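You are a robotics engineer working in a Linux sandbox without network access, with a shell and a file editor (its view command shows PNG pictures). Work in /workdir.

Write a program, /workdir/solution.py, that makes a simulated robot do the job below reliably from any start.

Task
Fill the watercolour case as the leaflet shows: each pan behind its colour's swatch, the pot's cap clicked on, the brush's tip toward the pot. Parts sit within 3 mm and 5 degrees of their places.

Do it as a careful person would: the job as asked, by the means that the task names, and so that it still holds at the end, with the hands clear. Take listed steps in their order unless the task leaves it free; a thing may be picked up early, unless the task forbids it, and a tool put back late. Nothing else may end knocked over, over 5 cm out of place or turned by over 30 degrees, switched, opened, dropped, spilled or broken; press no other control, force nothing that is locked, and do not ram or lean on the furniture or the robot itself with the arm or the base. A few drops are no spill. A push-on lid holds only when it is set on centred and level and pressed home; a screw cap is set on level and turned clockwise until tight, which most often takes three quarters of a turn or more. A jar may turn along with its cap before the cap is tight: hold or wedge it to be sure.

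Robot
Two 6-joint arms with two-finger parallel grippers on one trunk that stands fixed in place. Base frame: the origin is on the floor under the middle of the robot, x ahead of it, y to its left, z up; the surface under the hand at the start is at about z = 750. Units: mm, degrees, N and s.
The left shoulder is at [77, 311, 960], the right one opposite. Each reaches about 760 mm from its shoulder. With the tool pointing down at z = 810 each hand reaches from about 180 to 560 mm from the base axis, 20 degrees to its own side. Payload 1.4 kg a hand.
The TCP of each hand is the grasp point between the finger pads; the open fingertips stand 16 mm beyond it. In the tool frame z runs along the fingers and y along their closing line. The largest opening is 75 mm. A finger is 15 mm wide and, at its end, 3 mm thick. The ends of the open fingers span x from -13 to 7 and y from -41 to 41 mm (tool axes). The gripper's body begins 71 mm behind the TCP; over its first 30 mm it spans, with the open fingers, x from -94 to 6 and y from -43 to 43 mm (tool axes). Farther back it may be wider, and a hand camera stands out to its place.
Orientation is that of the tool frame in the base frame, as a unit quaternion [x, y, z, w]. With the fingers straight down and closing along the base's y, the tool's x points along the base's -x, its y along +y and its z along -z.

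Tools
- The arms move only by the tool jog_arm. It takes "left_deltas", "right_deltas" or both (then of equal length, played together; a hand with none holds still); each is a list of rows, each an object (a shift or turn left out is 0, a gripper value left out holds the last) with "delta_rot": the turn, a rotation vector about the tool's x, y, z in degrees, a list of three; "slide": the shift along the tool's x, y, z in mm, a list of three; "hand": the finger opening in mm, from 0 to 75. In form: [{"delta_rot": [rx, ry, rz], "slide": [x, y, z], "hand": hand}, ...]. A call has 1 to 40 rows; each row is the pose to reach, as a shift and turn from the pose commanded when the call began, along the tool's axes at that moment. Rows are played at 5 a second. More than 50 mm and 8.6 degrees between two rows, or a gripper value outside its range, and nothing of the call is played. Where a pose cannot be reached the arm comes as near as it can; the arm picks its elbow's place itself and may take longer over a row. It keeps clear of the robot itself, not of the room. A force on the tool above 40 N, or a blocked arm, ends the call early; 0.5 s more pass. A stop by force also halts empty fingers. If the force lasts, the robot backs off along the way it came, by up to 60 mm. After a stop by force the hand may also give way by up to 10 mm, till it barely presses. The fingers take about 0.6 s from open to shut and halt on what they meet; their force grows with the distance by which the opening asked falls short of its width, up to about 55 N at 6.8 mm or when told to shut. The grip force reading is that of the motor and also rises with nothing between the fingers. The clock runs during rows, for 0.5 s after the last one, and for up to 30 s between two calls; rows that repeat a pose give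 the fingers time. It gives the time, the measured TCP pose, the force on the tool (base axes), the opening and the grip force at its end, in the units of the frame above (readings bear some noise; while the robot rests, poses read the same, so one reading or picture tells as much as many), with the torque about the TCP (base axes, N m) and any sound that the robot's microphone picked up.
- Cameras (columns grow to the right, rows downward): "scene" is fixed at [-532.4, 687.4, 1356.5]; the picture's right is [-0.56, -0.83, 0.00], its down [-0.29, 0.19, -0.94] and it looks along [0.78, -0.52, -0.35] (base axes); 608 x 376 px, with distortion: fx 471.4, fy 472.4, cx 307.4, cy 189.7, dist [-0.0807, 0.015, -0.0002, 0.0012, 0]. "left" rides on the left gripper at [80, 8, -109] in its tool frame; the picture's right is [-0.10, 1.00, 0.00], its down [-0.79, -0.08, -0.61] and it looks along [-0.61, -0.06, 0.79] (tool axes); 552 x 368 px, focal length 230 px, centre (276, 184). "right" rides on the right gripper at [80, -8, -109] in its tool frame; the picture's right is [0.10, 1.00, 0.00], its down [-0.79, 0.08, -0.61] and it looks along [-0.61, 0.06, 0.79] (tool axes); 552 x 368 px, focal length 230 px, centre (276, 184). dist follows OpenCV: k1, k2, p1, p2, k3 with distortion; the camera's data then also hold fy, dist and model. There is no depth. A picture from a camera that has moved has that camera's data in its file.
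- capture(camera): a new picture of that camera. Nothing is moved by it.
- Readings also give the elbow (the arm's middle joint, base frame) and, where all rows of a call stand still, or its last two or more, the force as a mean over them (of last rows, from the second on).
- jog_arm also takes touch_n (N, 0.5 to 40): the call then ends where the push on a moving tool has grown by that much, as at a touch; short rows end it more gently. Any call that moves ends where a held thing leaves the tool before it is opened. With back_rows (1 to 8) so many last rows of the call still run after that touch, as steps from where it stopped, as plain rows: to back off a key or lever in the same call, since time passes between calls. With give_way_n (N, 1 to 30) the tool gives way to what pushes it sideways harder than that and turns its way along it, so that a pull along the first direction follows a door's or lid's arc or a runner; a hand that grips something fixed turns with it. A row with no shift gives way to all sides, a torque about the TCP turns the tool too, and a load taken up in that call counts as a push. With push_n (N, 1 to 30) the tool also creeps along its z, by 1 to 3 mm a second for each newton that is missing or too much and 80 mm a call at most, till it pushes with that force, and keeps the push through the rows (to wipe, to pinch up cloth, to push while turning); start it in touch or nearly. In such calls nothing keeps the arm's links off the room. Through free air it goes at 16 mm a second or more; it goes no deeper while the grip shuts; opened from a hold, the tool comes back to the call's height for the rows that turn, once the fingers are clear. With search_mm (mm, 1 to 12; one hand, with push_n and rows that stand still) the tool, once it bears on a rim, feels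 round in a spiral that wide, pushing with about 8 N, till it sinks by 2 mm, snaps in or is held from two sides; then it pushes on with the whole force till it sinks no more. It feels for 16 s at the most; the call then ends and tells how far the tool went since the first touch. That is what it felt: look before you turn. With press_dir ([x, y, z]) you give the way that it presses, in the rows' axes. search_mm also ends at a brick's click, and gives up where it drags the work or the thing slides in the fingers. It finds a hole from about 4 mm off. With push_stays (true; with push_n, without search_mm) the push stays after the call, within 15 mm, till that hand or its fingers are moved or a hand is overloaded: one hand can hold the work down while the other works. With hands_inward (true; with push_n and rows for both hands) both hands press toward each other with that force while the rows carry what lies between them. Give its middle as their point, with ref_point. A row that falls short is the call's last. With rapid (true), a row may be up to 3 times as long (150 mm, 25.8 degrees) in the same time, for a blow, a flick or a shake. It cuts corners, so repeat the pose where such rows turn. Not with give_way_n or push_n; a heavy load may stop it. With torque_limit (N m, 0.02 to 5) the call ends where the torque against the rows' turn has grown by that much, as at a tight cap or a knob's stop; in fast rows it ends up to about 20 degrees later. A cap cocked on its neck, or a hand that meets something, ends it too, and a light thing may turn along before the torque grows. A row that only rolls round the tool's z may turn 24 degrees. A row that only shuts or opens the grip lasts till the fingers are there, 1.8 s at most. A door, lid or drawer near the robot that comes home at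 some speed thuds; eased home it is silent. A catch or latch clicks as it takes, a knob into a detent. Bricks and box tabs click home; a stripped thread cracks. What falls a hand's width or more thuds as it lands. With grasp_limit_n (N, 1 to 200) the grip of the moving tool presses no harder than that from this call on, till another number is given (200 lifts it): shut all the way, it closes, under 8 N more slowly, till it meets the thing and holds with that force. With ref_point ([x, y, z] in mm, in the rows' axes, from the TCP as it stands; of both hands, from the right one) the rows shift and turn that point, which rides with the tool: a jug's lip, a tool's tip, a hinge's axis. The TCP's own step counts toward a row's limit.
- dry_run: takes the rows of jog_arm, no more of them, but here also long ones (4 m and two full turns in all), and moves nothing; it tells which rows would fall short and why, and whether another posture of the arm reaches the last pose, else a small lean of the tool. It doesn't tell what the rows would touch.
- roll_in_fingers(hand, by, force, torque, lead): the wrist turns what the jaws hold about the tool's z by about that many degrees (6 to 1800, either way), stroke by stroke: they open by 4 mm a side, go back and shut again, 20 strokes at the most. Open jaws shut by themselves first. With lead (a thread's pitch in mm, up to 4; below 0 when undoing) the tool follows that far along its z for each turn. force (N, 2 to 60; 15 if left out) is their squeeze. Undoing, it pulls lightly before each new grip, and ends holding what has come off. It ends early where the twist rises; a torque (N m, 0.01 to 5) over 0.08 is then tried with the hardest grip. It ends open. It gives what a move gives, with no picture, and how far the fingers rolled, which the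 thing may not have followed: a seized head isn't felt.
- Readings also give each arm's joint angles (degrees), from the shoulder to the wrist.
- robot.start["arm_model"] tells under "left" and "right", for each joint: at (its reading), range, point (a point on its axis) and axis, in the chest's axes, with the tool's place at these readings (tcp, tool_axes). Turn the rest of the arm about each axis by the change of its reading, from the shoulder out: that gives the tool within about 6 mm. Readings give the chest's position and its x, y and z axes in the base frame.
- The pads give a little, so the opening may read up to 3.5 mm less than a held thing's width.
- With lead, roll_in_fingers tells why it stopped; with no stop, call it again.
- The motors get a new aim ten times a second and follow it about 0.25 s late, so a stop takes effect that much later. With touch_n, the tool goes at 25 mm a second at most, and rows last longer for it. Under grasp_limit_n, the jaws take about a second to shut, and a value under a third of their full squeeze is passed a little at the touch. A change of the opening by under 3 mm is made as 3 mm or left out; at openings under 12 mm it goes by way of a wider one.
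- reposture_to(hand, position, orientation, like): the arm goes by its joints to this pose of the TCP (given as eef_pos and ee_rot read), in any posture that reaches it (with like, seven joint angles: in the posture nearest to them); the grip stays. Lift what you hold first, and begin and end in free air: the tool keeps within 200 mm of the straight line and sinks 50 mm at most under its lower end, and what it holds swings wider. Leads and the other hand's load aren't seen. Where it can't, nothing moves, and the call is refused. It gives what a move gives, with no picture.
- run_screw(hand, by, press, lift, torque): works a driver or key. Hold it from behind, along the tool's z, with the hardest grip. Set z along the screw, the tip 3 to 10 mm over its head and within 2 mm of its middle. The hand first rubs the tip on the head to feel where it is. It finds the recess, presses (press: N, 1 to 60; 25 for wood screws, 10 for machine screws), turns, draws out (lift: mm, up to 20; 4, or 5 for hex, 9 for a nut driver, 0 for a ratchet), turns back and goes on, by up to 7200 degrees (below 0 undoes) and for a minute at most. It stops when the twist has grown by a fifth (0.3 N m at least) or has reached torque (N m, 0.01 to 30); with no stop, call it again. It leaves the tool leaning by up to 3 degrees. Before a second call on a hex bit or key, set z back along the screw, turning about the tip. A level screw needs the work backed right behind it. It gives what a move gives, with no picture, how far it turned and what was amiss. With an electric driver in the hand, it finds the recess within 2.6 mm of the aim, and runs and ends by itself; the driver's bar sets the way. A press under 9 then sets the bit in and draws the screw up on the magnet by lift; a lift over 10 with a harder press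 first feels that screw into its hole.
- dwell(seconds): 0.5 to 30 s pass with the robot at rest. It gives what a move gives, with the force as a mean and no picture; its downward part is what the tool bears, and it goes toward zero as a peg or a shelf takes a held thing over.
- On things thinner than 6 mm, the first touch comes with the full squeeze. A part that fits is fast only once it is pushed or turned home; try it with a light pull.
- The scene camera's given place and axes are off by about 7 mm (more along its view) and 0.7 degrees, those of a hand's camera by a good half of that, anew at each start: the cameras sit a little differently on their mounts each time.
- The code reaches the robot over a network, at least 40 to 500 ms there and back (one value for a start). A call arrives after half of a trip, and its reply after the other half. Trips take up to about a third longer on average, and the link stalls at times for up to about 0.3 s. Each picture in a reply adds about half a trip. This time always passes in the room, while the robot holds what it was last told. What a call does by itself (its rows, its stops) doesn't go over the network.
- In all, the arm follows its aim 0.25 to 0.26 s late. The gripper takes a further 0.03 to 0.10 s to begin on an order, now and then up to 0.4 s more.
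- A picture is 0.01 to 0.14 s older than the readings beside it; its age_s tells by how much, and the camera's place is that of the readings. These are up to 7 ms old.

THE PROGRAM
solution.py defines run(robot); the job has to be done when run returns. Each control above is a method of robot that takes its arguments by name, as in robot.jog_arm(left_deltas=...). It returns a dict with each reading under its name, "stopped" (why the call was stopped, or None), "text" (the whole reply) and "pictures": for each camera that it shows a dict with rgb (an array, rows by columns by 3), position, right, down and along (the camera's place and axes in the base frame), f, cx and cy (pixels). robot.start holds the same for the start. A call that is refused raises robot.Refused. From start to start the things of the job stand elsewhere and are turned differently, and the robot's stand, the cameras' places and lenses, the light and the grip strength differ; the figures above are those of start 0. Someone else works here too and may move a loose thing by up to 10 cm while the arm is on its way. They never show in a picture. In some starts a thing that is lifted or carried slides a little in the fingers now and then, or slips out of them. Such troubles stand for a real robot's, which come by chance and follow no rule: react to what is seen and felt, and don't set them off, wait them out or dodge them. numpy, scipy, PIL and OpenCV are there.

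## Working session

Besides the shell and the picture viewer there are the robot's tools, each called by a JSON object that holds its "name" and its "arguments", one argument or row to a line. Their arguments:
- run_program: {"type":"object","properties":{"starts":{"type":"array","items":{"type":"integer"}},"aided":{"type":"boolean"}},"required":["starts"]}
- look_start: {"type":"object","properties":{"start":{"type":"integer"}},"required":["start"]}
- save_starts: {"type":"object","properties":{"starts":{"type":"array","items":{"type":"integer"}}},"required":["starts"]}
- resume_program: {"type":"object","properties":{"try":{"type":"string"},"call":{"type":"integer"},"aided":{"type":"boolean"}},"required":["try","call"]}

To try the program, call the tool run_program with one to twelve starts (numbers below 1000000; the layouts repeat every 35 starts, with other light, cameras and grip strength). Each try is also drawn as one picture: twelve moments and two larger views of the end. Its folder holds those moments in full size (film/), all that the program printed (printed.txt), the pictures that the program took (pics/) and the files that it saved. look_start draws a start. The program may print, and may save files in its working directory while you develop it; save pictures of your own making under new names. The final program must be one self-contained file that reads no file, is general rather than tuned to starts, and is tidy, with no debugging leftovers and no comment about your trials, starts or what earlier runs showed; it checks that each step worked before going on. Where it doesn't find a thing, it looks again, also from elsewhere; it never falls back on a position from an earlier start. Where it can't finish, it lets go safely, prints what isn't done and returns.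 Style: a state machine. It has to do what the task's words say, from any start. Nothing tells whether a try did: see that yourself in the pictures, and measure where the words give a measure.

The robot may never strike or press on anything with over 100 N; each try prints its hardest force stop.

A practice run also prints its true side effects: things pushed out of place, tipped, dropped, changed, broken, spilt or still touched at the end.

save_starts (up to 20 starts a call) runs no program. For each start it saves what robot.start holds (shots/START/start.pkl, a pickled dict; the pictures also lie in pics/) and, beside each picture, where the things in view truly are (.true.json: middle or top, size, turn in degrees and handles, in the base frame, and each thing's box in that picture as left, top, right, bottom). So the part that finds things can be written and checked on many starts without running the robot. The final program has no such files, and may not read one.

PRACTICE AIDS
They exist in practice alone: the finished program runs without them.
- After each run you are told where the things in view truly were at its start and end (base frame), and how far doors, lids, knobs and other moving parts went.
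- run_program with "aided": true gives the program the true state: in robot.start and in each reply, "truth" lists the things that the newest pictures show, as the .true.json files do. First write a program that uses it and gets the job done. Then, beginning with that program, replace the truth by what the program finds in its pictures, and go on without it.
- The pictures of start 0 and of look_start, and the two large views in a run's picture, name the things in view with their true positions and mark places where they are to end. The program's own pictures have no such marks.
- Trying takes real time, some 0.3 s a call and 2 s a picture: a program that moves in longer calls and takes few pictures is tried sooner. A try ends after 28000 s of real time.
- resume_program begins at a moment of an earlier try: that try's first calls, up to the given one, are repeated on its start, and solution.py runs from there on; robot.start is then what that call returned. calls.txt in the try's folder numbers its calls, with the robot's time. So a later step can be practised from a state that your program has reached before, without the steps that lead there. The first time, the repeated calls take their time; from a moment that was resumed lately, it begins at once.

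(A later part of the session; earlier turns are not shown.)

```bash
cd /workdir && cat src/d_arm.py src/e_world.py
```

```text
# ---------------------------------------------------------------- an arm

class Trouble(Exception):
    """A step did not go as planned."""


class Arm:
    """An arm's motion in the world's frame. Its readings are off, so it carries a model
    of their errors (joint offsets and a shift of its base), fitted to sightings of the case."""

    JOINTS = [0, 1, 3, 4, 5, 6]
    STRAIGHTEST_ELBOW, LONGEST_REACH, TRUNK_FRONT = 22, 620, 195
    WRIST, HEEL = (-44, 0, -180), (-110, 0, -110)
    ERROR_SPREAD = np.array([6, 3, 3, 3, 3, 3, 25, 25, 25])
    SIGHTING_SPREAD = np.array([0.8, 0.8, 0.8, 0.2, 0.2, 0.2])

    def __init__(self, robot, name):
        self.robot, self.name, self.side = robot, name, 1 if name == "left" else -1
        model = robot.start["arm_model"][name]
        chest = pose(robot.start["chest position"], np.transpose(robot.start["chest axes"]))
        self.zero, self.limits, points, axes = (np.array(model[key], float)[self.JOINTS]
                                                for key in ("at", "range", "point", "axis"))
        self.limits[2, 0] = self.STRAIGHTEST_ELBOW
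        self.points, self.axes = apply(chest, points), unit(axes @ chest[:3, :3].T)
        self.tool_at_zero = twist(untwist(chest @ pose(model["tcp"], np.transpose(model["tool_axes"]))))
        self.mount, self.cast = camera_mount(self.side), np.ones(3)
        self.error, self.trim, self.sightings = np.zeros(9), np.eye(4), []
        self.parked, self.measured, self.gripping, self.heard_snap = True, False, False, False
        self.take_readings(robot.start)

    def chain(self, joints):
        """The tool's pose at these joint angles, and its Jacobian."""
        T, points, axes = np.eye(4), [], []
        for point, axis, angle in zip(self.points, self.axes, joints - self.zero):
            points.append(T[:3, :3] @ point + T[:3, 3])
            axes.append(T[:3, :3] @ axis)
            R = rotation(axis * angle)
            T = T @ pose(point - R @ point, R)
        T = T @ self.tool_at_zero
        return T, np.vstack([np.cross(axes, T[:3, 3] - points).T * RAD, np.transpose(axes)])

    def invert(self, T, joints):
        weights, last = np.array([1, 1, 1, 4, 4, 4]), np.inf
        for _ in range(40):
            reached, jacobian = self.chain(joints)
            miss, A = gap(reached, T) * weights, jacobian * weights[:, None]
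            size = np.linalg.norm(miss)
            if size < 0.02 or abs(last - size) < 0.002 * size:
                break
            step = np.linalg.solve(A.T @ A + 0.02 * np.eye(6), A.T @ miss)
            joints, last = joints + step * min(1, 25 / np.abs(step).max()), size
            joints[2] = max(joints[2], self.STRAIGHTEST_ELBOW - 5)
        return joints, size < 0.3

    def predict(self, joints):
        return pose(self.error[6:]) @ self.chain(joints + self.error[:6])[0]

    @property
    def tool(self):
        return self.trim @ self.predict(self.joints)

    @property
    def practised(self):
        return len(self.sightings) >= 3

    def solve(self, T):
        """The joint readings for a pose of the tool, and how many degrees they have to spare."""
        near_trunk = apply(T, [self.mount[:3, 3], self.HEEL])[:, 0].min() < self.TRUNK_FRONT
        T = pose(-self.error[6:]) @ T
        if near_trunk or np.linalg.norm(apply(T, self.WRIST) - self.points[1]) > self.LONGEST_REACH:
            return self.joints, -np.inf
        joints, reached = self.invert(T, np.array([20, 50, 70, 50, 90, 0.0]))
        joints = joints - self.error[:6]
        spare = np.minimum(joints - self.limits[:, 0], self.limits[:, 1] - joints)
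        spare[2] /= 3
        return joints, spare.min() if reached else -np.inf

    def sighted(self, tool, exact):
        """Takes in where the tool was seen to be."""
        if exact:
            self.sightings = [(joints, T) for joints, T in self.sightings if np.abs(joints - self.joints).max() > 4]
            self.sightings.append((self.joints, tool))
            for _ in range(3):
                rows, misses = [np.diag(1 / self.ERROR_SPREAD)], [-self.error / self.ERROR_SPREAD]
                for joints, T in self.sightings:
                    jacobian = np.c_[self.chain(joints + self.error[:6])[1], np.eye(6, 3)]
                    rows.append(jacobian / self.SIGHTING_SPREAD[:, None])
                    misses.append(gap(self.predict(joints), T) / self.SIGHTING_SPREAD)
                self.error = self.error + np.linalg.lstsq(np.vstack(rows), np.concatenate(misses), rcond=None)[0]
        self.trim = tool @ inverse(self.predict(self.joints))

    def take_readings(self, reply):
        name = self.name
        self.reading = pose(reply[name + "_eef_pos"], Rotation.from_quat(reply[name + "_ee_rot"]).as_matrix())
        self.joints = self.invert(self.reading, np.array(reply[name + "_joint angles"], float)[self.JOINTS])[0]
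        self.opening = reply[name + "_grip_width"]

    def listen(self, reply):
        self.heard_snap |= any(sound in str(reply.get("heard")) for sound in ("snap", "click"))

    def jog(self, rows, **options):
        try:
            reply = self.robot.jog_arm(**{self.name + "_deltas": rows}, **options)
        except self.robot.Refused as refusal:
            raise Trouble(refusal) from None
        self.take_readings(reply)
        self.listen(reply)
        if reply["stopped"] and "touch_n" not in options:
            raise Trouble(reply["stopped"])
        return reply

    def follow(self, stops, pace, opening=None):
        """Goes through poses given as the arm reads them, by at most `pace` a row."""
        poses = [self.reading]
        for stop in stops:
            last, step = poses[-1], untwist(inverse(poses[-1]) @ stop)
            count = 1 + int(max(np.linalg.norm(step[:3]) / pace, np.linalg.norm(step[3:]) / 7))
            poses += [last @ twist(step * (k + 1) / count) for k in range(count)]
        poses += poses[-1:] * 2
        hand = {} if opening is None else {"hand": float(opening)}
        for first in range(0, len(poses) - 1, 24):
            steps = [untwist(inverse(poses[first]) @ T) for T in poses[first + 1:first + 25]]
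            self.jog([{"slide": step[:3].tolist(), "delta_rot": step[3:].tolist(), **hand} for step in steps])

    def joints_for(self, T):
        joints, spare = self.solve(inverse(self.trim) @ T)
        if spare < -1:
            raise Trouble("out of reach")
        return joints

    def move(self, T, pace=10, opening=None):
        """A short, straight move."""
        self.follow([self.chain(self.joints_for(T))[0]], pace, opening)

    def lift(self, height, pace=10):
        """Goes straight up, as far as the arm reaches. An open finger that lies under a part draws back first."""
        if not self.gripping and abs(self.tool[2, 1]) > 0.2:
            self.move(self.tool @ pose(-Z * 14), pace)
        for share in (1, 0.7, 0.4):
            if self.solve(inverse(self.trim) @ raised(self.tool, share * height))[1] > -1:
                return self.move(raised(self.tool, share * height), pace)
        self.move(self.tool @ pose(-Z * height), pace)

    def travel(self, T, headroom, pace, opening=None):
        """A long move. `headroom` tells by how much a pose on the way has to be raised."""
        self.trim, self.parked = np.eye(4), False
        start, joints = self.tool, self.joints_for(T)
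        count = 2 + int(max(distance(start, T) / 20, np.abs(joints - self.joints).max() / 5))
        shares = np.linspace(0, 1, count)
        route = [self.joints + share * (joints - self.joints) for share in shares]
        poses = [self.predict(joints) for joints in route]
        rises = np.array([start[2, 3] + share * (T[2, 3] - start[2, 3]) - P[2, 3] for share, P in zip(shares, poses)])
        extra = np.pad([headroom(raised(P, rise)) for P, rise in zip(poses, rises)], 1)
        rises += np.max([extra[:-2], extra[1:-1], extra[2:]], axis=0)
        stops = [raised(self.chain(joints)[0], rise) for joints, rise in zip(route, rises)]
        self.follow(stops + [self.chain(joints)[0]], pace, opening)

    def push_down(self, force):
        """Presses down. The soft wrist would make a leaning hand slide ahead, so the push aims behind."""
        down = unit(-Z - 0.6 * self.tool[:3, 2] * (X + Y)) @ self.tool[:3, :3]
        if force <= 30:
            self.jog([{"slide": [0, 0, 0]}] * 8, push_n=force, press_dir=down.tolist())
        else:
            self.jog([{"slide": (down * depth).tolist()} for depth in range(1, 16)], touch_n=force - 30)

    def open(self, opening):
        self.gripping = False
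        self.jog([{"hand": float(opening)}] * 2)

    def shut(self, force):
        self.gripping = True
        self.jog([{"hand": 0.0}] * 3, grasp_limit_n=force)

    def capture(self):
        reply = self.robot.capture(camera=self.name)
        self.listen(reply)
        return View(reply["pictures"][self.name], self.cast, self.tool, self.mount, self.opening)

    def measure_mount(self):
        """Finds where the camera sits on the hand, from the fingers' outlines."""
        views = []
        for opening in (14, 40, 75):
            self.open(opening)
            views.append(self.capture())
        tool = views[0].tool
        for view in views:
            view.tool = tool
        result = fit(views, finger_edges, tool, (4, 4, 4, 0.3, 0.3, 0.3), reaches=(20, 14, 8, 4, 3, 2),
                     screens=lambda view: [])
        if result.quality > 0.5:
            self.mount, self.measured = inverse(result.pose) @ tool @ self.mount, True


# ---------------------------------------------------------------- what is known of the scene

Place = namedtuple("Place", "name shape seat")
PLACES = [Place(name + " pan", PANS[name], pose(SWATCHES[name] + POCKET_FROM_SWATCH)) for name in PAINTS] + [
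    Place("water pot", POT, pose(RING)),
    Place("pot cap", CAP, pose(RING + Z * 36)),
    Place("brush", BRUSH, pose(BRUSH_SEAT, rotation(Z * -90)))]
PAN_PLACES, (POT_PLACE, CAP_PLACE, BRUSH_PLACE) = PLACES[:-3], PLACES[-3:]

# How far a part may be from a guess of its pose, if it lies ...
LYING = (10, 10, 0.6, 0.3, 0.3, 10)       # on a known level
ABOUT_LYING = (10, 10, 2, 1, 1, 10)       # the same, seen from a pose that is less well known
SEATED = (2, 2, 0.3, 0.3, 0.3, 3)         # in its place
UPRIGHT = (10, 10, 10, 0.5, 0.5, 10)      # on any level
ASKEW = (5, 5, 5, 12, 12, 10)             # anyhow
TUMBLED = (10, 10, 0.6, 0.3, 0.3, 10)     # on its side or its top, at a known height (along the world's axes)
IN_HAND = (1, 0.5, 1.2, 1, 1.2, 1)        # between the fingers (y along their closing line, z up)
SLIPPED = (1, 0.7, 6, 1.5, 10, 1.5)       # the same, after a slip
TABLE_GLOW = np.array([1, 0.85, 0.65])    # the tint of the light on an upright face


class Thing:
    def __init__(self, shape, T):
        self.shape, self.pose = shape, T
        self.place = None                 # where it is seated
        self.sightings, self.colours = 0, []

    def is_like(self, shape):
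        return type(self.shape) is type(shape)

    @property
    def tumbled(self):
        return self.shape is not BRUSH and tilt(self.pose) > TUMBLED_TILT


def paint_colour(view, T):
    """A pan's paint as a share of its white rim's brightness; None if no even paint shows."""
    grid = apply(T, list(itertools.product(np.linspace(-14, 14, 9), np.linspace(-8, 8, 5), [PAN.face])))
    grid = grid[view.shows(grid, view.hand(), 0)]
    if len(grid) < 10:
        return None
    paint = view.sample(view.project(grid)[None])[0]
    across = [(x, side * y, PAN.face)
              for x in np.linspace(-16, 16, 9) for side in (1, -1) for y in np.linspace(11.5, 14, 6)]
    rim = view.sample(view.project(apply(T, across)).reshape(-1, 6, 2)).max(axis=1)
    white = np.percentile(rim.mean(axis=1), 70)
    middle = np.median(paint, axis=0)
    even = np.percentile(np.abs(paint - middle).max(axis=1), 90) < 0.15 * white
    return middle / white if even else None


def colour_costs(colours):
    """How badly a pan's colour samples go with each paint. Glare adds white to a sample."""
    paints, costs = np.array(list(PAINTS.values())) / 225, []
    for colour in colours:
        glare = np.linspace(0, 0.8, 17)[:, None, None]
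        misses = colour - (paints + glare * (1 - paints))
        brightness = misses.mean(axis=2)
        hue = np.square(misses - brightness[..., None]).sum(axis=2)
        costs.append(np.log1p((hue / 0.06 ** 2 + (brightness / 0.12) ** 2 + 4 * glare[..., 0]).min(axis=0) / 2))
    return np.mean(costs, axis=0)


def painted(view, shape, T):
    """The shape, for a pan in the paint that shows at that pose; None if there is no such paint."""
    if not isinstance(shape, Pan):
        return shape
    colour = paint_colour(view, T)
    return None if colour is None else PAN_PLACES[colour_costs([colour]).argmin()].shape


def tumbled_colour(views, shape, T):
    """The paint of a pan at a pose; None if the pictures do not bear out which way it faces.
    Paint that does not face up is taken to be the shape's, until the pan is turned over."""
    rise, view = max(((unit(apply(inverse(T), view.camera[:3, 3]) - PAN.middle)[2], view) for view in views),
                     key=lambda option: abs(option[0]))
    colour, paint = paint_colour(view, T if rise > 0 else T @ PAN.overturned), 1 - shape.off_paint / WHITE
    if colour is None or abs(rise) < 0.2:
        return None
    white = colour.min() > 0.75
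    if abs(90 - tilt(T)) < 90 - TUMBLED_TILT:
        lights = np.array([level * TABLE_GLOW ** share for level in np.linspace(0.5, 1.1, 7) for share in (0, 0.5, 1)])
        white = np.linalg.norm(lights - colour, axis=1).min() < np.linalg.norm(lights * paint - colour, axis=1).min()
    if white == (rise > 0):
        return None
    return colour if tilt(T) < TUMBLED_TILT else paint


class World:
    def __init__(self):
        self.case = self.ground = None
        self.things = []
        self.stands = []
        self.held, self.hold = None, None     # the part in the fingers, and its pose in the tool's frame

    def height(self, level):
        return self.case[2, 3] + level

    def over_case(self, T, margin=0):
        x, y, _ = apply(inverse(self.case), T[:3, 3])
        return abs(x) < CASE_X + margin and abs(y) < CASE_Y + margin

    def seated(self, place):
        return next((thing for thing in self.things if thing.place is place), None)

    def parts(self, skip=None):
        return [(thing.pose, thing.shape.solid) for thing in self.things if thing not in (skip, self.held)]

    def obstacles(self, skip=None):
        return ([(self.ground, solid) for solid in GROUND] + self.stands + self.parts(skip)
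                + [(self.case, solid) for solid in [CASE_FLOOR] + CASE_FRAME + CASE_FITTINGS])

    def screens(self, thing):
        """What may hide a part in the case from a camera."""
        return lambda view: view.hand() + self.parts(thing) + [(self.case, solid) for solid in CASE_FITTINGS]

    def spare_poses(self, thing, place):
        """Free spots for a part on the table before the mat, where both arms reach."""
        front = min(MAT_FRONT, apply(inverse(self.ground) @ self.case, CASE_FLOOR.corners)[:, 0].min() - 30)
        level = TABLE + thing.shape.lies_at[0]
        poses = [self.ground @ pose((front - back, y - self.ground[1, 3], level), place.seat[:3, :3])
                 for back in (35, 75) for y in (0, 70, -70, 140, -140)]
        return [T for T in poses if all(solid.clearance(apply(inverse(P) @ T, thing.shape.solid.skin)).min() > 22
                                        for P, solid in self.parts(thing))]

    def clearance(self, tool, opening, skip):
        points = apply(tool, hand_points(opening))
        points = points[points[:, 2] < self.height(70)]
        return min(solid.clearance(apply(inverse(T), points)).min(initial=50) for T, solid in self.obstacles(skip))

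    def headroom(self, tool):
        """By how much the hand and its load have to rise to pass over all things."""
        if self.case is None:
            return 0
        points, rise = apply(tool, hand_points(45)), 0
        if self.held:
            points = np.vstack([points, apply(tool @ self.hold, self.held.shape.solid.skin)])
        for T, solid in self.obstacles():
            local, top = apply(inverse(T), points)[:, :2], apply(T, solid.corners)[:, 2].max()
            low, high = solid.corners[:, :2].min(axis=0) - 10, solid.corners[:, :2].max(axis=0) + 10
            rise = (top + 6 - points[((local > low) & (local < high)).all(axis=1), 2]).max(initial=rise)
        return rise

    # ---- the case

    def fit_case(self, view, guess, slack):
        shift = guess @ inverse(guess if self.case is None else self.case)
        pans = [place for place in PAN_PLACES if self.seated(place)]
        screens = [(guess, solid) for solid in CASE_FRAME + CASE_FITTINGS]
        screens += [(shift @ T, solid) for T, solid in self.parts()]
        if self.held:
            screens.append((view.tool @ self.hold, self.held.shape.solid))

        def edges(view, eye):
            return np.vstack([case_edges(eye)] + [moved(seat, pan.top_edges(apply(inverse(seat), eye), 3, 0.5))
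                                                  for _, pan, seat in pans])

        return fit([view], edges, guess, slack, 12, (5, 4, 3, 2, 1.5), view.tool, lambda view: view.hand() + screens)

    def track_case(self, view):
        """Fits the case near where it is expected."""
        results = []
        for depth, roll in ((0, 0), (3, 0), (-3, 0), (0, 1), (0, -1)):
            nudge = view.camera @ twist((0, 0, depth, 0, 0, roll)) @ inverse(view.camera)
            results.append(self.fit_case(view, nudge @ self.case, (2.5, 2.5, 2.5, 0.6, 0.6, 0.6)))
            if not 0 < results[-1].quality < 0.8:
                break
        return max(results, key=lambda result: result.quality)

    def seek_case(self, view):
        """Fits the case wherever its colours show, be they swatches or seated pans."""
        guess = guess_case(view)
        if guess is None or tilt(guess) > 15:
            return None
        results = [self.fit_case(view, guess @ pose(shift), (30, 30, 30, 5, 5, 5))
                   for shift in (np.zeros(3), -POCKET_FROM_SWATCH - PAN.height * Z)]
        return max(results, key=lambda result: result.quality)

    def anchor(self, arm, view):
        """Corrects the view's and the arm's pose by the case; tells whether enough of it shows."""
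        def sound(result):
            return result and result.quality > (0.78 if beside and result.support < 0.3 else 0.66)

        beside = self.case is None or not self.over_case(view.tool, 15)
        result = self.track_case(view) if arm.practised else None
        if not sound(result):
            result = self.seek_case(view)
            if not sound(result) or result.support < 0.2:
                return False
            if self.case is None:
                self.case = self.ground = levelled(result.pose)
            elif arm.practised and (np.abs(gap(self.case, result.pose))[[0, 1, 5]] > (8, 8, 2.5)).any():
                if result.quality < 0.78 or result.support < 0.3:
                    return False
                self.shift_case(levelled(result.pose, self.height(0)))
        elif result.support < (0.04 if self.held else 0.1):
            return False
        view.tool = self.case @ inverse(result.pose) @ view.tool
        arm.sighted(view.tool, exact=result.support > 0.3)
        return True

    def shift_case(self, case):
        for thing in self.things:
            if thing.place:
                thing.pose = case @ inverse(self.case) @ thing.pose
        self.case = case

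    # ---- the parts

    def nearest_level(self, shape, T):
        """The height at which a loose part would lie, on the mat or the table."""
        heights = [self.height(level + lift) for level in (MAT, TABLE) for lift in shape.lies_at]
        return min(heights, key=lambda height: abs(height - T[2, 3]))

    def settle(self, view, shape, guess, search=0):
        """Fits a loose part: on the mat or the table if its size agrees with that, else anyhow."""
        def screens(view):
            return view.hand() + [(self.case, solid) for solid in CASE_FITTINGS if self.over_case(guess)]

        free = locate([view], shape, guess, UPRIGHT, search, screens=screens)
        if free.quality < 0.3:
            return free
        askew = locate([view], shape, free.pose, ASKEW, screens=screens)
        if self.over_case(free.pose, 5):
            return askew
        height, face = self.nearest_level(shape, free.pose), view.project(apply(free.pose, Z * shape.face))
        start = levelled(pose(view.on_plane(face[None], height + shape.face)[0], free.pose[:3, :3]), height)
        level = locate([view], shape, start, LYING if view.anchored else ABOUT_LYING, reaches=(3, 2, 1.5))
        return likelier(shape, level, askew, 0.1)

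    def candidates(self, view, kind, levels, anywhere):
        """Fits of a kind of part to the patches in a picture, each with the part's shape."""
        seeds = [(painted(view, kind, seed), seed) for level in levels
                 for outline in outlines(view, kind, self.height(level + kind.face))
                 if distance(outline, view.camera) < 380 and (anywhere or not self.over_case(outline))
                 for seed in kind.seeds(outline)]
        return [(shape, self.settle(view, shape, seed)) for shape, seed in seeds if shape]

    def notice(self, view):
        """Takes in the parts that a picture shows standing upright beside the case."""
        for kind in (PAN, POT, CAP, BRUSH):
            level, taken = MAT + kind.lies_at[-1], []
            for shape, result in sorted(self.candidates(view, kind, [level], False), key=lambda c: -c[1].support):
                T = result.pose
                if (result.quality > shape.least_quality and result.support > 0.6 and tilt(T) < 3
                        and T[2, 3] < self.height(level + 4) and all(distance(T, other) > 18 for other in taken)):
                    taken.append(T)
                    self.record(view, shape, levelled(T, self.nearest_level(shape, T)))

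    def record(self, view, shape, T):
        colours = [paint_colour(view, T)] if isinstance(shape, Pan) else []
        if colours and colours[0] is None:
            return
        thing = next((t for t in self.things if t.is_like(shape) and distance(t.pose, T) < 18), None)
        if thing is None:
            thing = Thing(shape, T)
            self.things.append(thing)
        if not thing.place:
            thing.pose = alike(shape, T, thing.pose)
            thing.sightings += 1
            thing.colours += colours
        if shape is BRUSH and T[2, 3] > self.height(MAT + 12) and not self.stands:
            self.stands = [(T, solid) for solid in BRUSH.stands]

    def has_room(self, shape, T, overlap):
        """Whether a part might lie at that pose."""
        points = apply(T, np.vstack([shape.solid.skin, shape.solid.corners.mean(axis=0)]))
        fits_in = isinstance(shape, Pan) or tilt(T) < TUMBLED_TILT
        return points[:, 2].min() < self.height(45 if shape is CAP else 30) and all(
            solid.clearance(apply(inverse(P), points)).min() > -overlap
            for P, solid in self.obstacles() if not (fits_in and solid in CASE_FRAME + CASE_FITTINGS))

    def resting_spots(self, views):
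        """A grid of spots that the pictures show, on the levels where something might rest."""
        for x, y in itertools.product(range(-245, 200, 48), range(-432, 433, 48)):
            in_case = self.over_case(self.ground @ pose((x, y, 0)), 15)
            for level in [MAT if x > MAT_FRONT else TABLE] + [0, 9, PAN.height] * int(in_case):
                spot = self.ground @ pose((x, y, level))
                if all(distance(spot, view.camera) < 330 and view.shows(spot[None, :3, 3], view.hand())
                       for view in views):
                    yield spot

    def discover(self, views, shape):
        """Takes in parts of a shape however and wherever they lie, if two pictures agree on them."""
        def plausible(T, overlap):
            return all(shape.looks_right(view, T) for view in views) and self.has_room(shape, T, overlap)

        is_pan = isinstance(shape, Pan)
        if is_pan:
            seeds = list(tumbled_poses(*views))
        else:
            seeds = [result.pose for view in views for _, result in self.candidates(view, shape, (0, 20), True)]
        for spot in self.resting_spots(views) if isinstance(shape, Round) else ():
            rests = shape.rests((70, 90, 110) if self.over_case(spot, 25) else (90,))
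            seeds += scan(views, shape.contour, [spot @ T for T in rests], 24)[:12]
        results = [fit(views, shape.tumbled_edges, T, ASKEW, reaches=(6, 4, 3, 2, 2), screens=self.screens(None))
                   for T in seeds if plausible(T, 7)]
        for result in sorted(results, key=lambda result: -result.score):
            if result.quality > 0.65 and result.support > 1.2 and plausible(result.pose, 3):
                thing = Thing(shape, result.pose)
                if not is_pan:
                    return self.things.append(thing)
                thing.colours = [tumbled_colour(views, shape, result.pose)]
                if thing.colours[0] is not None:
                    self.things.append(thing)

    def thing_for(self, place):
        """The loose part that belongs in a place, if it is known."""
        loose = [thing for thing in self.things if thing.is_like(place.shape) and not thing.place]
        if not isinstance(place.shape, Pan) or not loose:
            return max(loose, key=lambda thing: thing.sightings, default=None)
        empty = [k for k, other in enumerate(PAN_PLACES) if not self.seated(other)]
        costs = np.transpose([colour_costs(thing.colours)[empty] for thing in loose])
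        _, choices = linear_sum_assignment(np.c_[costs, np.full((len(empty),) * 2, 2.0)])
        choice = choices[[PAN_PLACES[k].name for k in empty].index(place.name)]
        return loose[choice] if choice < len(loose) else None
```

```bash
cd /workdir && cat src/f_job.py
```

```text
# ---------------------------------------------------------------- the job

class State(enum.Enum):
    SURVEY = enum.auto()      # calibrate the arms, find the case and the parts
    CHOOSE = enum.auto()      # take up the leaflet's next step
    SEARCH = enum.auto()      # look for a part whose place is not known
    PLAN = enum.auto()        # choose arm, grip and destination
    PICK = enum.auto()
    SET_ASIDE = enum.auto()   # lay the part on the table, for another grip or the other arm
    PUT = enum.auto()         # steer the part into its place
    CHECK = enum.auto()       # see that it sits there
    PRESS = enum.auto()       # click the cap on
    REVIEW = enum.auto()      # see that all parts still sit in their places
    RECOVER = enum.auto()
    FINISH = enum.auto()
    DONE = enum.auto()


Plan = namedtuple("Plan", "cost arm grip opening pick_stance put_stance spare")

HOVER = 27                    # height of a carried part above the case's floor
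BACK_OFF = pose(-Z * 45)
MOST_LEAN = 49
ROOMY, TIGHT = 0.5, -1.5      # least room between the hand and other things
MOST_TRIES, MOST_TROUBLES, MOST_REVIEWS = 16, 12, 3


def within(miss, limits):
    return (np.abs(miss) < limits).all()


class Job:
    def __init__(self, robot):
        self.arms = [Arm(robot, "left"), Arm(robot, "right")]
        self.world = World()
        self.place = self.thing = self.way = self.first_hold = self.slipped_hold = None
        self.last_seen, self.blocked, self.clicked = {}, [], False
        self.tries, self.troubles, self.reviews = Counter(), 0, 0

    def run(self):
        state = State.SURVEY
        while state is not State.DONE:
            state = self.step(state)
        missing = [place.name for place in PLACES if not self.world.seated(place)]
        print("Not done: " + ", ".join(missing) if missing else "The case is filled.")

    def step(self, state):
        try:
            return getattr(self, state.name.lower())()
        except (Trouble, ValueError, cv2.error) as trouble:
            print(f"{state.name.lower()}: {trouble}")
            self.troubles += 1
            if state is State.FINISH:
                return State.DONE
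            return State.RECOVER if self.troubles < MOST_TROUBLES else State.FINISH

    # ---- looking and moving

    def look(self):
        view = self.arm.capture()
        view.anchored = self.world.anchor(self.arm, view)
        return view

    def travel(self, T, opening=None):
        held = self.world.held
        self.arm.travel(T, self.world.headroom, 25 if held else 45, None if held else opening)

    def park(self):
        arm = self.arm
        if not arm.parked:
            self.travel(pose(arm.points[0] * (X + Y) + (230, arm.side * 90, 950)) @ leaning(0))
            arm.parked = True

    def use(self, arm):
        if arm is not self.arm:
            self.park()
            self.arm = arm

    def nearest_arm(self, point):
        return min(self.arms, key=lambda arm: np.linalg.norm(arm.points[1] - point))

    def aim(self, point, away, bearing):
        """Points the hand at a spot, from that far and about that way. Tells whether it could."""
        for swing, pitch in sorted(itertools.product((0, -20, 20, -40, 40), (10, 18, 26, 34, 42)),
                                   key=lambda option: abs(option[0]) + option[1]):
            T = pose(point) @ turn(Z * (bearing + swing)) @ leaning(pitch) @ pose(-Z * away)
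            if self.arm.solve(T)[1] > 3:
                self.travel(T, 75)
                return True
        return False

    def find_case(self):
        """Looks about until the case shows, and gives that view."""
        arm = self.arm
        spots = [(x, arm.side * y, 760) for x, y in ((500, 20), (480, 180), (400, 0), (580, 120), (460, -120))]
        for spot in ([] if self.world.case is None else [self.world.case[:3, 3]]) + spots:
            if self.aim(spot, 160, -arm.side * 15):
                if not arm.measured:
                    arm.measure_mount()
                view = self.look() if arm.measured else None
                if view and view.anchored:
                    return view
        return None

    # ---- finding things

    def survey(self):
        for arm in self.arms:
            self.use(arm)
            view = self.find_case()
            if not view:
                print("the case is not to be seen")
                return State.FINISH
            arm.cast = arm.cast * colour_cast(view, self.world.case)
            for x, y, away, bearing in ((-30, 60, 110, -45), (-20, 90, 100, 10), (-45, 240, 150, -35),
                                        (-40, 270, 130, 35), (70, 250, 120, 0)):
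                if self.aim(apply(self.world.case, (x, arm.side * y, 0)), away, arm.side * bearing):
                    view = self.look()
                    if view.anchored or arm.practised:
                        self.world.notice(view)
        return State.CHOOSE

    def choose(self):
        world, self.troubles = self.world, 0
        for place in PLACES:
            ready = place is not CAP_PLACE or world.seated(POT_PLACE) and not self.clicked
            if ready and not world.seated(place) and self.tries[place.name] < MOST_TRIES:
                self.place, self.thing = place, world.thing_for(place)
                self.tries[place.name] += 1
                if not self.thing:
                    return State.SEARCH
                self.thing.shape = place.shape
                return State.PLAN
        return State.REVIEW

    def lose(self, T):
        """Forgets the part, which is to be sought around a pose."""
        self.last_seen[self.place.name] = T[:3, 3] * (X + Y) + Z * self.world.height(0)
        self.world.things.remove(self.thing)

    def search(self):
        world, name = self.world, self.place.name
        spots = [apply(world.case, (x, y, 0)) for y in (300, 150, 0, -150, -300) for x in (-110, 60)]
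        if name in self.last_seen:
            last = self.last_seen[name]
            spots = [last, last] + sorted(spots, key=lambda spot: np.linalg.norm(spot - last))
        for count, spot in enumerate(spots, self.tries[name]):
            self.use(self.nearest_arm(spot))
            views = []
            for bearing in (-25, 25):
                if self.aim(spot, 125, self.arm.side * (bearing - 12 * (count % 3))):
                    views.append(self.look())
                    world.notice(views[-1])
                    if world.thing_for(self.place):
                        return State.CHOOSE
            if len(views) == 2 and distance(views[0].camera, views[1].camera) > 30:
                world.discover(views, self.place.shape)
                if world.thing_for(self.place):
                    return State.CHOOSE
        self.tries[name] += 3
        return State.CHOOSE

    # ---- planning

    def destination(self):
        """The part's pose in its place."""
        world = self.world
        if self.place is CAP_PLACE:
            return raised(levelled(world.seated(POT_PLACE).pose, world.height(0)), self.place.seat[2, 3])
        return world.case @ self.place.seat

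    def stance(self, arm, T, grip, opening, least_room=TIGHT):
        """The cost and the turn of the part at pose T with which an arm best has that grip on it."""
        options, rise = [], max(15, self.world.height(HOVER) - T[2, 3])
        for stance in self.thing.shape.symmetries:
            tool = T @ stance @ grip.pose
            lean, heel_down = 180 - tilt(tool), np.arcsin(np.clip(tool[2, 0], -1, 1)) / RAD
            if lean > MOST_LEAN or heel_down > self.thing.shape.most_heel_down or any(
                    within(gap(tool, failed), (8, 8, 8, 16, 16, 16)) for failed in self.blocked):
                continue
            spare = arm.solve(tool)[1]
            if spare > 2:
                spare = min(spare, arm.solve(raised(tool, rise))[1], arm.solve(tool @ BACK_OFF)[1])
            if spare > 2:
                room = self.world.clearance(tool, opening, self.thing)
                if room > least_room:
                    options.append((max(0, 9 - spare) / 4 + max(0, 3 - room) / 2 + lean / 60, stance))
        return min(options, key=lambda option: option[0], default=None)

    def best_plan(self, grips, source, spare, least_room):
        """The best way to take the part from a pose to its place, or to a spare spot."""
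        plans = []
        for grip, arm in itertools.product(sorted(grips, key=lambda grip: grip.cost), self.arms):
            if any(plan.cost < grip.cost for plan in plans):
                break
            put = self.stance(arm, self.destination() if spare is None else spare, grip, grip.width)
            for play in self.thing.shape.plays if put else ():
                pick = self.stance(arm, source, grip, grip.width + play, least_room)
                if pick:
                    cost = grip.cost + pick[0] + put[0] + (14 - play) / 8
                    plans.append(Plan(cost, arm, grip, grip.width + play, pick[1], put[1], spare))
        return min(plans, key=lambda plan: plan.cost, default=None)

    def plans(self, least_room):
        """Ways to go on with the part, the best first: straight to its place, by a spare spot, or by turning it."""
        thing, shape, spares = self.thing, self.thing.shape, self.world.spare_poses(self.thing, self.place)
        if not thing.tumbled:
            fitting = [grip for grip in shape.grips() if grip.width == shape.width]
            yield self.best_plan(fitting, thing.pose, None, least_room)
            for spare in spares[:4]:
                if self.best_plan(fitting, spare, None, least_room):
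                    yield self.best_plan(shape.grips(), thing.pose, spare, least_room)
        if tilt(thing.pose) > 8:
            grips = [grip for grip in shape.turning_grips()
                     if any(self.stance(arm, thing.pose, grip, grip.width, least_room) for arm in self.arms)]
            for T in shape.turning_poses():
                for spare in spares[:2] + spares[-1:] if tilt(T) < tilt(thing.pose) + 10 else ():
                    yield self.best_plan(grips, thing.pose, raised(spare @ T, -underside(shape, T)), least_room)

    def plan(self):
        self.way = next((plan for room in (ROOMY, TIGHT) for plan in self.plans(room) if plan), None)
        if self.way:
            return State.PICK
        print(f"no way to take the {self.place.name}")
        self.blocked.clear()
        self.lose(self.thing.pose)
        self.tries[self.place.name] += 2
        return State.CHOOSE

    # ---- picking

    def grasp_pose(self):
        return self.thing.pose @ self.way.pick_stance @ self.way.grip.pose

    def relocate(self, view):
        """Measures the part where it was last seen. Tells whether it is still there."""
        thing = self.thing
        for search in (12, 24):
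            if thing.tumbled:
                pivot = pose(apply(thing.pose, thing.shape.middle))
                result = best_fit(fit([view], thing.shape.contour, thing.pose, TUMBLED, reach, pivot=pivot)
                                  for reach in (0, search))
            else:
                result = self.world.settle(view, thing.shape, thing.pose, search)
            if result.quality > (0.45 if thing.tumbled or thing.shape is BRUSH else 0.6) and result.support > 0.3:
                thing.pose = result.pose
                return True
        return False

    def pick(self):
        thing, plan, world = self.thing, self.way, self.world
        self.use(plan.arm)
        arm = self.arm
        self.travel(self.grasp_pose() @ BACK_OFF, max(plan.opening, 50))
        view = self.look()
        world.notice(view)
        if not self.relocate(view):
            self.lose(thing.pose)
            return State.CHOOSE
        thing.pose = thing.shape.right_way_up(view, thing.pose)
        if (world.thing_for(self.place) is not thing or arm.solve(self.grasp_pose())[1] < 0
                or world.clearance(self.grasp_pose(), plan.opening, thing) < -3):
            return State.CHOOSE
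        arm.move(self.grasp_pose() @ pose(-Z * 16), 20, plan.opening)
        failure = self.grasp()
        if failure:
            self.lose(thing.pose)
            raise Trouble(failure)
        world.held, world.hold = thing, inverse(arm.tool) @ thing.pose @ plan.pick_stance
        world.hold[1, 3] = 0
        self.first_hold, self.slipped_hold, arm.heard_snap = world.hold, world.hold, False
        self.blocked.clear()
        if not thing.tumbled:
            self.measure_hold(self.look())
        arm.lift(max(15, world.height(HOVER) - underside(thing.shape, thing.pose)))
        return State.PUT if plan.spare is None else State.SET_ASIDE

    def grasp(self):
        """Brings the fingers round the part by sight and shuts them. Tells what went wrong, if anything."""
        arm = self.arm
        for gain in (1, 0.7, 0.7, 0):
            if not self.relocate(self.look()):
                return "the part has gone"
            miss = untwist(inverse(arm.tool) @ self.grasp_pose())
            if not gain or within(miss, (2, 1.5, 1.5, 2, 3, 2)):
                break
            arm.move(arm.tool @ twist(gain * miss))
        if miss[2] > 2.8:
            self.blocked.append(self.grasp_pose())
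            return "something is in the fingers' way"
        arm.shut(self.thing.shape.squeeze)
        return None if self.grips() else "the fingers did not close on the part"

    def grips(self):
        return abs(self.arm.opening - self.way.grip.width + 1) < 4

    def measure_hold(self, view):
        """Measures how the part sits in the fingers, in which it may slide and swing."""
        def attempt(hold, swing, slack, search):
            guess = pinch @ turn(Y * swing) @ inverse(pinch) @ view.tool @ hold
            return locate([view], shape, guess, slack, search=search, reaches=(6, 4, 3, 2, 2)[not search:],
                          pivot=pinch, screens=screens)

        shape, (up_x, _, up_z) = self.thing.shape, view.tool[2, :3]
        pinch = view.tool @ pose(FINGERTIP - 4 * Z, rotation(Y * np.arctan2(up_x, up_z) / RAD))
        screens = View.hand if shape is BRUSH else lambda view: []
        best, latest = (attempt(hold, 0, IN_HAND, 0) for hold in (self.first_hold, self.slipped_hold))
        rough = best_fit(attempt(self.slipped_hold, swing, SLIPPED, 16) for swing in (0, 7, -7, 16, -16))
        slipped = best_fit([rough] + [attempt(inverse(view.tool) @ rough.pose, swing, SLIPPED, 0) for swing in (4, -4)])
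        if latest.score > best.score + 0.04:
            best = latest
        if slipped.score > best.score + 0.07:
            best, self.slipped_hold = slipped, inverse(view.tool) @ slipped.pose
        if best.quality < 0.5:
            raise Trouble("the part does not show between the fingers")
        self.world.hold = inverse(view.tool) @ best.pose

    # ---- putting

    def let_go(self):
        arm, world = self.arm, self.world
        self.thing.pose = arm.tool @ world.hold @ inverse(self.way.put_stance)
        world.held = None
        arm.open(arm.opening + (3.2 if self.thing.is_like(PAN) else 7))
        arm.lift(18, 6)
        arm.move(arm.tool @ pose(-Z * 20), 20, max(50, self.way.grip.width + 20))

    def set_aside(self):
        arm, world, thing, plan = self.arm, self.world, self.thing, self.way
        spots = [] if plan.spare is None else [plan.spare]
        for spot in spots + world.spare_poses(thing, self.place) + [thing.pose]:
            put = self.stance(arm, spot, plan.grip, plan.grip.width)
            if put:
                break
        self.way = plan._replace(put_stance=put[1] if put else plan.pick_stance)
        tool = spot @ self.way.put_stance @ plan.grip.pose
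        sag = underside(thing.shape, spot) - underside(thing.shape, alike(thing.shape, tool @ world.hold, spot))
        tool, turned = raised(tool, sag - 0.5), thing.tumbled or tilt(spot) > 8
        self.travel(raised(tool, 25))
        self.look()
        arm.move(tool, 6)
        self.let_go()
        if turned:
            thing.pose = thing.shape.at_rest(spot)
        if not thing.tumbled and (turned or not self.relocate(self.look())):
            self.lose(thing.pose)
        return State.CHOOSE

    def miss(self, goal):
        """How the held part is seen to be off a pose."""
        view = self.look()
        if not view.anchored:
            raise Trouble("the case is not where it was")
        self.measure_hold(view)
        return gap(goal, self.arm.tool @ self.world.hold)

    def steer(self, goal):
        """Brings the held part to a pose in free air, by sight."""
        target, tolerance = goal, np.array([0.7, 0.7, 2.4, 2, 2, 1.2])
        for _ in range(5):
            self.arm.move(target @ inverse(self.world.hold), 8)
            miss = self.miss(goal)
            if within(miss, tolerance):
                return
            target = nudged(goal, miss * np.where(np.abs(miss) < tolerance / 2, 1, 0.3))

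    def lower(self, aim, goal):
        """Lowers the held part for as long as it sinks. Gives how it is then off its place, None if it is in."""
        shape, height = self.thing.shape, np.inf
        for _ in range(3):
            self.arm.move(raised(aim, 0.8) @ inverse(self.world.hold), 5)
            miss = self.miss(goal)
            if within(miss, (2.5, 2.5, 0.65 * shape.rim, 4, 4, 3)) or shape is CAP and self.arm.heard_snap:
                return None
            if miss[2] > height - 1 or np.hypot(*miss[3:5]) > 3:
                break
            height = miss[2]
        return miss

    def put(self):
        world, shape = self.world, self.thing.shape
        goal, case = self.destination() @ self.way.put_stance, world.case
        above = raised(goal, max(shape.rim + 10, world.height(HOVER) - goal[2, 3]))
        self.travel(above @ inverse(world.hold))
        self.miss(above)
        if world.case is not case:
            return State.RECOVER
        aim = goal
        for _ in range(3):
            if not self.holds_as_planned():
                raise Trouble("the part has slipped in the fingers")
            self.steer(raised(aim, shape.rim + 3))
            miss = self.lower(aim, goal)
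            if miss is None:
                self.let_go()
                return State.PRESS if shape is CAP else State.CHECK
            # The side that has caught stands higher. A cap has to go toward it, other parts away from it.
            high_side = np.cross(Z, miss[3:]) / max(np.hypot(*miss[3:5]), 4)
            aim = pose(high_side * (0.5 if shape is CAP else -1)) @ aim
        raise Trouble("the part does not go in")

    def holds_as_planned(self):
        return within(untwist(self.way.grip.pose @ self.world.hold), (12, 5, 7, 8, 15, 8))

    def sits(self, thing, place, views):
        """Measures a part as if it sat in its place, and as if it lay askew. Tells whether it sits there."""
        def attempt(guess, slack):
            return locate(views, thing.shape, guess, slack, search=8, screens=self.world.screens(thing))

        seat = alike(thing.shape, self.world.case @ place.seat, thing.pose)
        guesses = [thing.pose] + [raised(seat, 2.5) @ turn(7 * axis) for axis in (X, -X, Y, -Y)]
        best = likelier(thing.shape, attempt(seat, SEATED), best_fit(attempt(T, ASKEW) for T in guesses), 0.06)
        if best.quality < 0.6 or best.support < 0.25:
            return False
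        thing.pose = best.pose
        leeway = (4.2 if place is BRUSH_PLACE else 2.6, 2.6, 2.6)     # the brush has play between its stops
        return np.linalg.norm(departure(thing.shape, best.pose, seat) @ seat[:3, :3] / leeway, axis=1).max() < 1

    def confirm(self, thing, place, views):
        """Tells whether a part sits in its place, looking from more sides if it does not seem to."""
        views = [view for view in views if view.anchored]
        if views and self.sits(thing, place, views):
            return True
        spot, views = apply(self.world.case, place.seat[:3, 3]), []
        self.use(self.nearest_arm(spot))
        for bearing in (-30, 15):
            if self.aim(spot, 80, self.arm.side * bearing):
                views = [view for view in views + [self.look()] if view.anchored]
                if views and self.sits(thing, place, views):
                    return True
        return False

    def check(self):
        if self.confirm(self.thing, self.place, [] if self.place is BRUSH_PLACE else [self.look()]):
            self.thing.place = self.place
        return State.CHOOSE

    def press(self):
        arm, cap = self.arm, self.thing
        if not self.relocate(self.look()) and not arm.heard_snap:
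            return State.CHOOSE
        miss = gap(self.destination(), alike(CAP, cap.pose, self.destination()))
        if not arm.heard_snap and within(miss, (3, 3, 4.5, 6, 6, 180)):
            top = pose(apply(self.destination(), Z * (CAP.height + 2)))
            tools = (top @ turn(Z * yaw) @ leaning(pitch) @ pose((-FINGER_FRONT, 0, -FINGERTIP[2]))
                     for pitch in range(6, 40, 2) for yaw in (0, 15, -15, 30, -30, 45, -45))
            tool = next((T for T in tools if min(arm.solve(T)[1], arm.solve(raised(T, 20))[1]) > 3), None)
            if tool is None:
                raise Trouble("the cap is out of reach")
            self.travel(raised(tool, 20), 0)
            self.look()
            arm.move(raised(tool, 3))
            for force in (8, 14, 20, 25, 30, 38):
                arm.push_down(force)
                if arm.heard_snap or np.hypot(*gap(tool, arm.tool)[:2]) > 7:
                    break
            arm.lift(30)
            arm.move(arm.tool @ pose(-Z * 20), 20, 60)
        self.clicked = arm.heard_snap
        return State.CHECK if self.clicked else State.CHOOSE

    # ---- ending

    def review(self):
        world, views = self.world, []
        for arm in sorted(self.arms, key=lambda arm: arm is not self.arm):
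            self.use(arm)
            if self.aim(apply(world.case, (15, arm.side * 50, 0)), 120, -arm.side * 10):
                views.append(self.look())
        hidden = POT_PLACE if world.seated(CAP_PLACE) else None
        amiss = [thing for thing in world.things
                 if thing.place and thing.place is not hidden and not self.confirm(thing, thing.place, views)]
        for thing in amiss:
            thing.place = None
        self.reviews += 1
        return State.CHOOSE if amiss and self.reviews < MOST_REVIEWS else State.FINISH

    def recover(self):
        arm, world = self.arm, self.world
        if world.held and not self.grips():
            self.lose(arm.tool @ world.hold)
            world.held = None
        if not world.held and arm.gripping:
            arm.open(min(75, arm.opening + 4))
        arm.lift(30)
        if not all(arm.measured for arm in self.arms):
            return State.SURVEY
        if not world.held:
            return State.CHOOSE
        self.tries[self.place.name] += 1
        if self.way.spare is None and self.holds_as_planned() and self.tries[self.place.name] % 3 and self.find_case():
            put = self.stance(arm, self.destination(), self.way.grip, self.way.grip.width)
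            if put:
                self.way = self.way._replace(put_stance=put[1])
                return State.PUT
        return State.SET_ASIDE

    def finish(self):
        if self.world.held:
            self.set_aside()
        self.park()
        return State.DONE


def run(robot):
    Job(robot).run()
```

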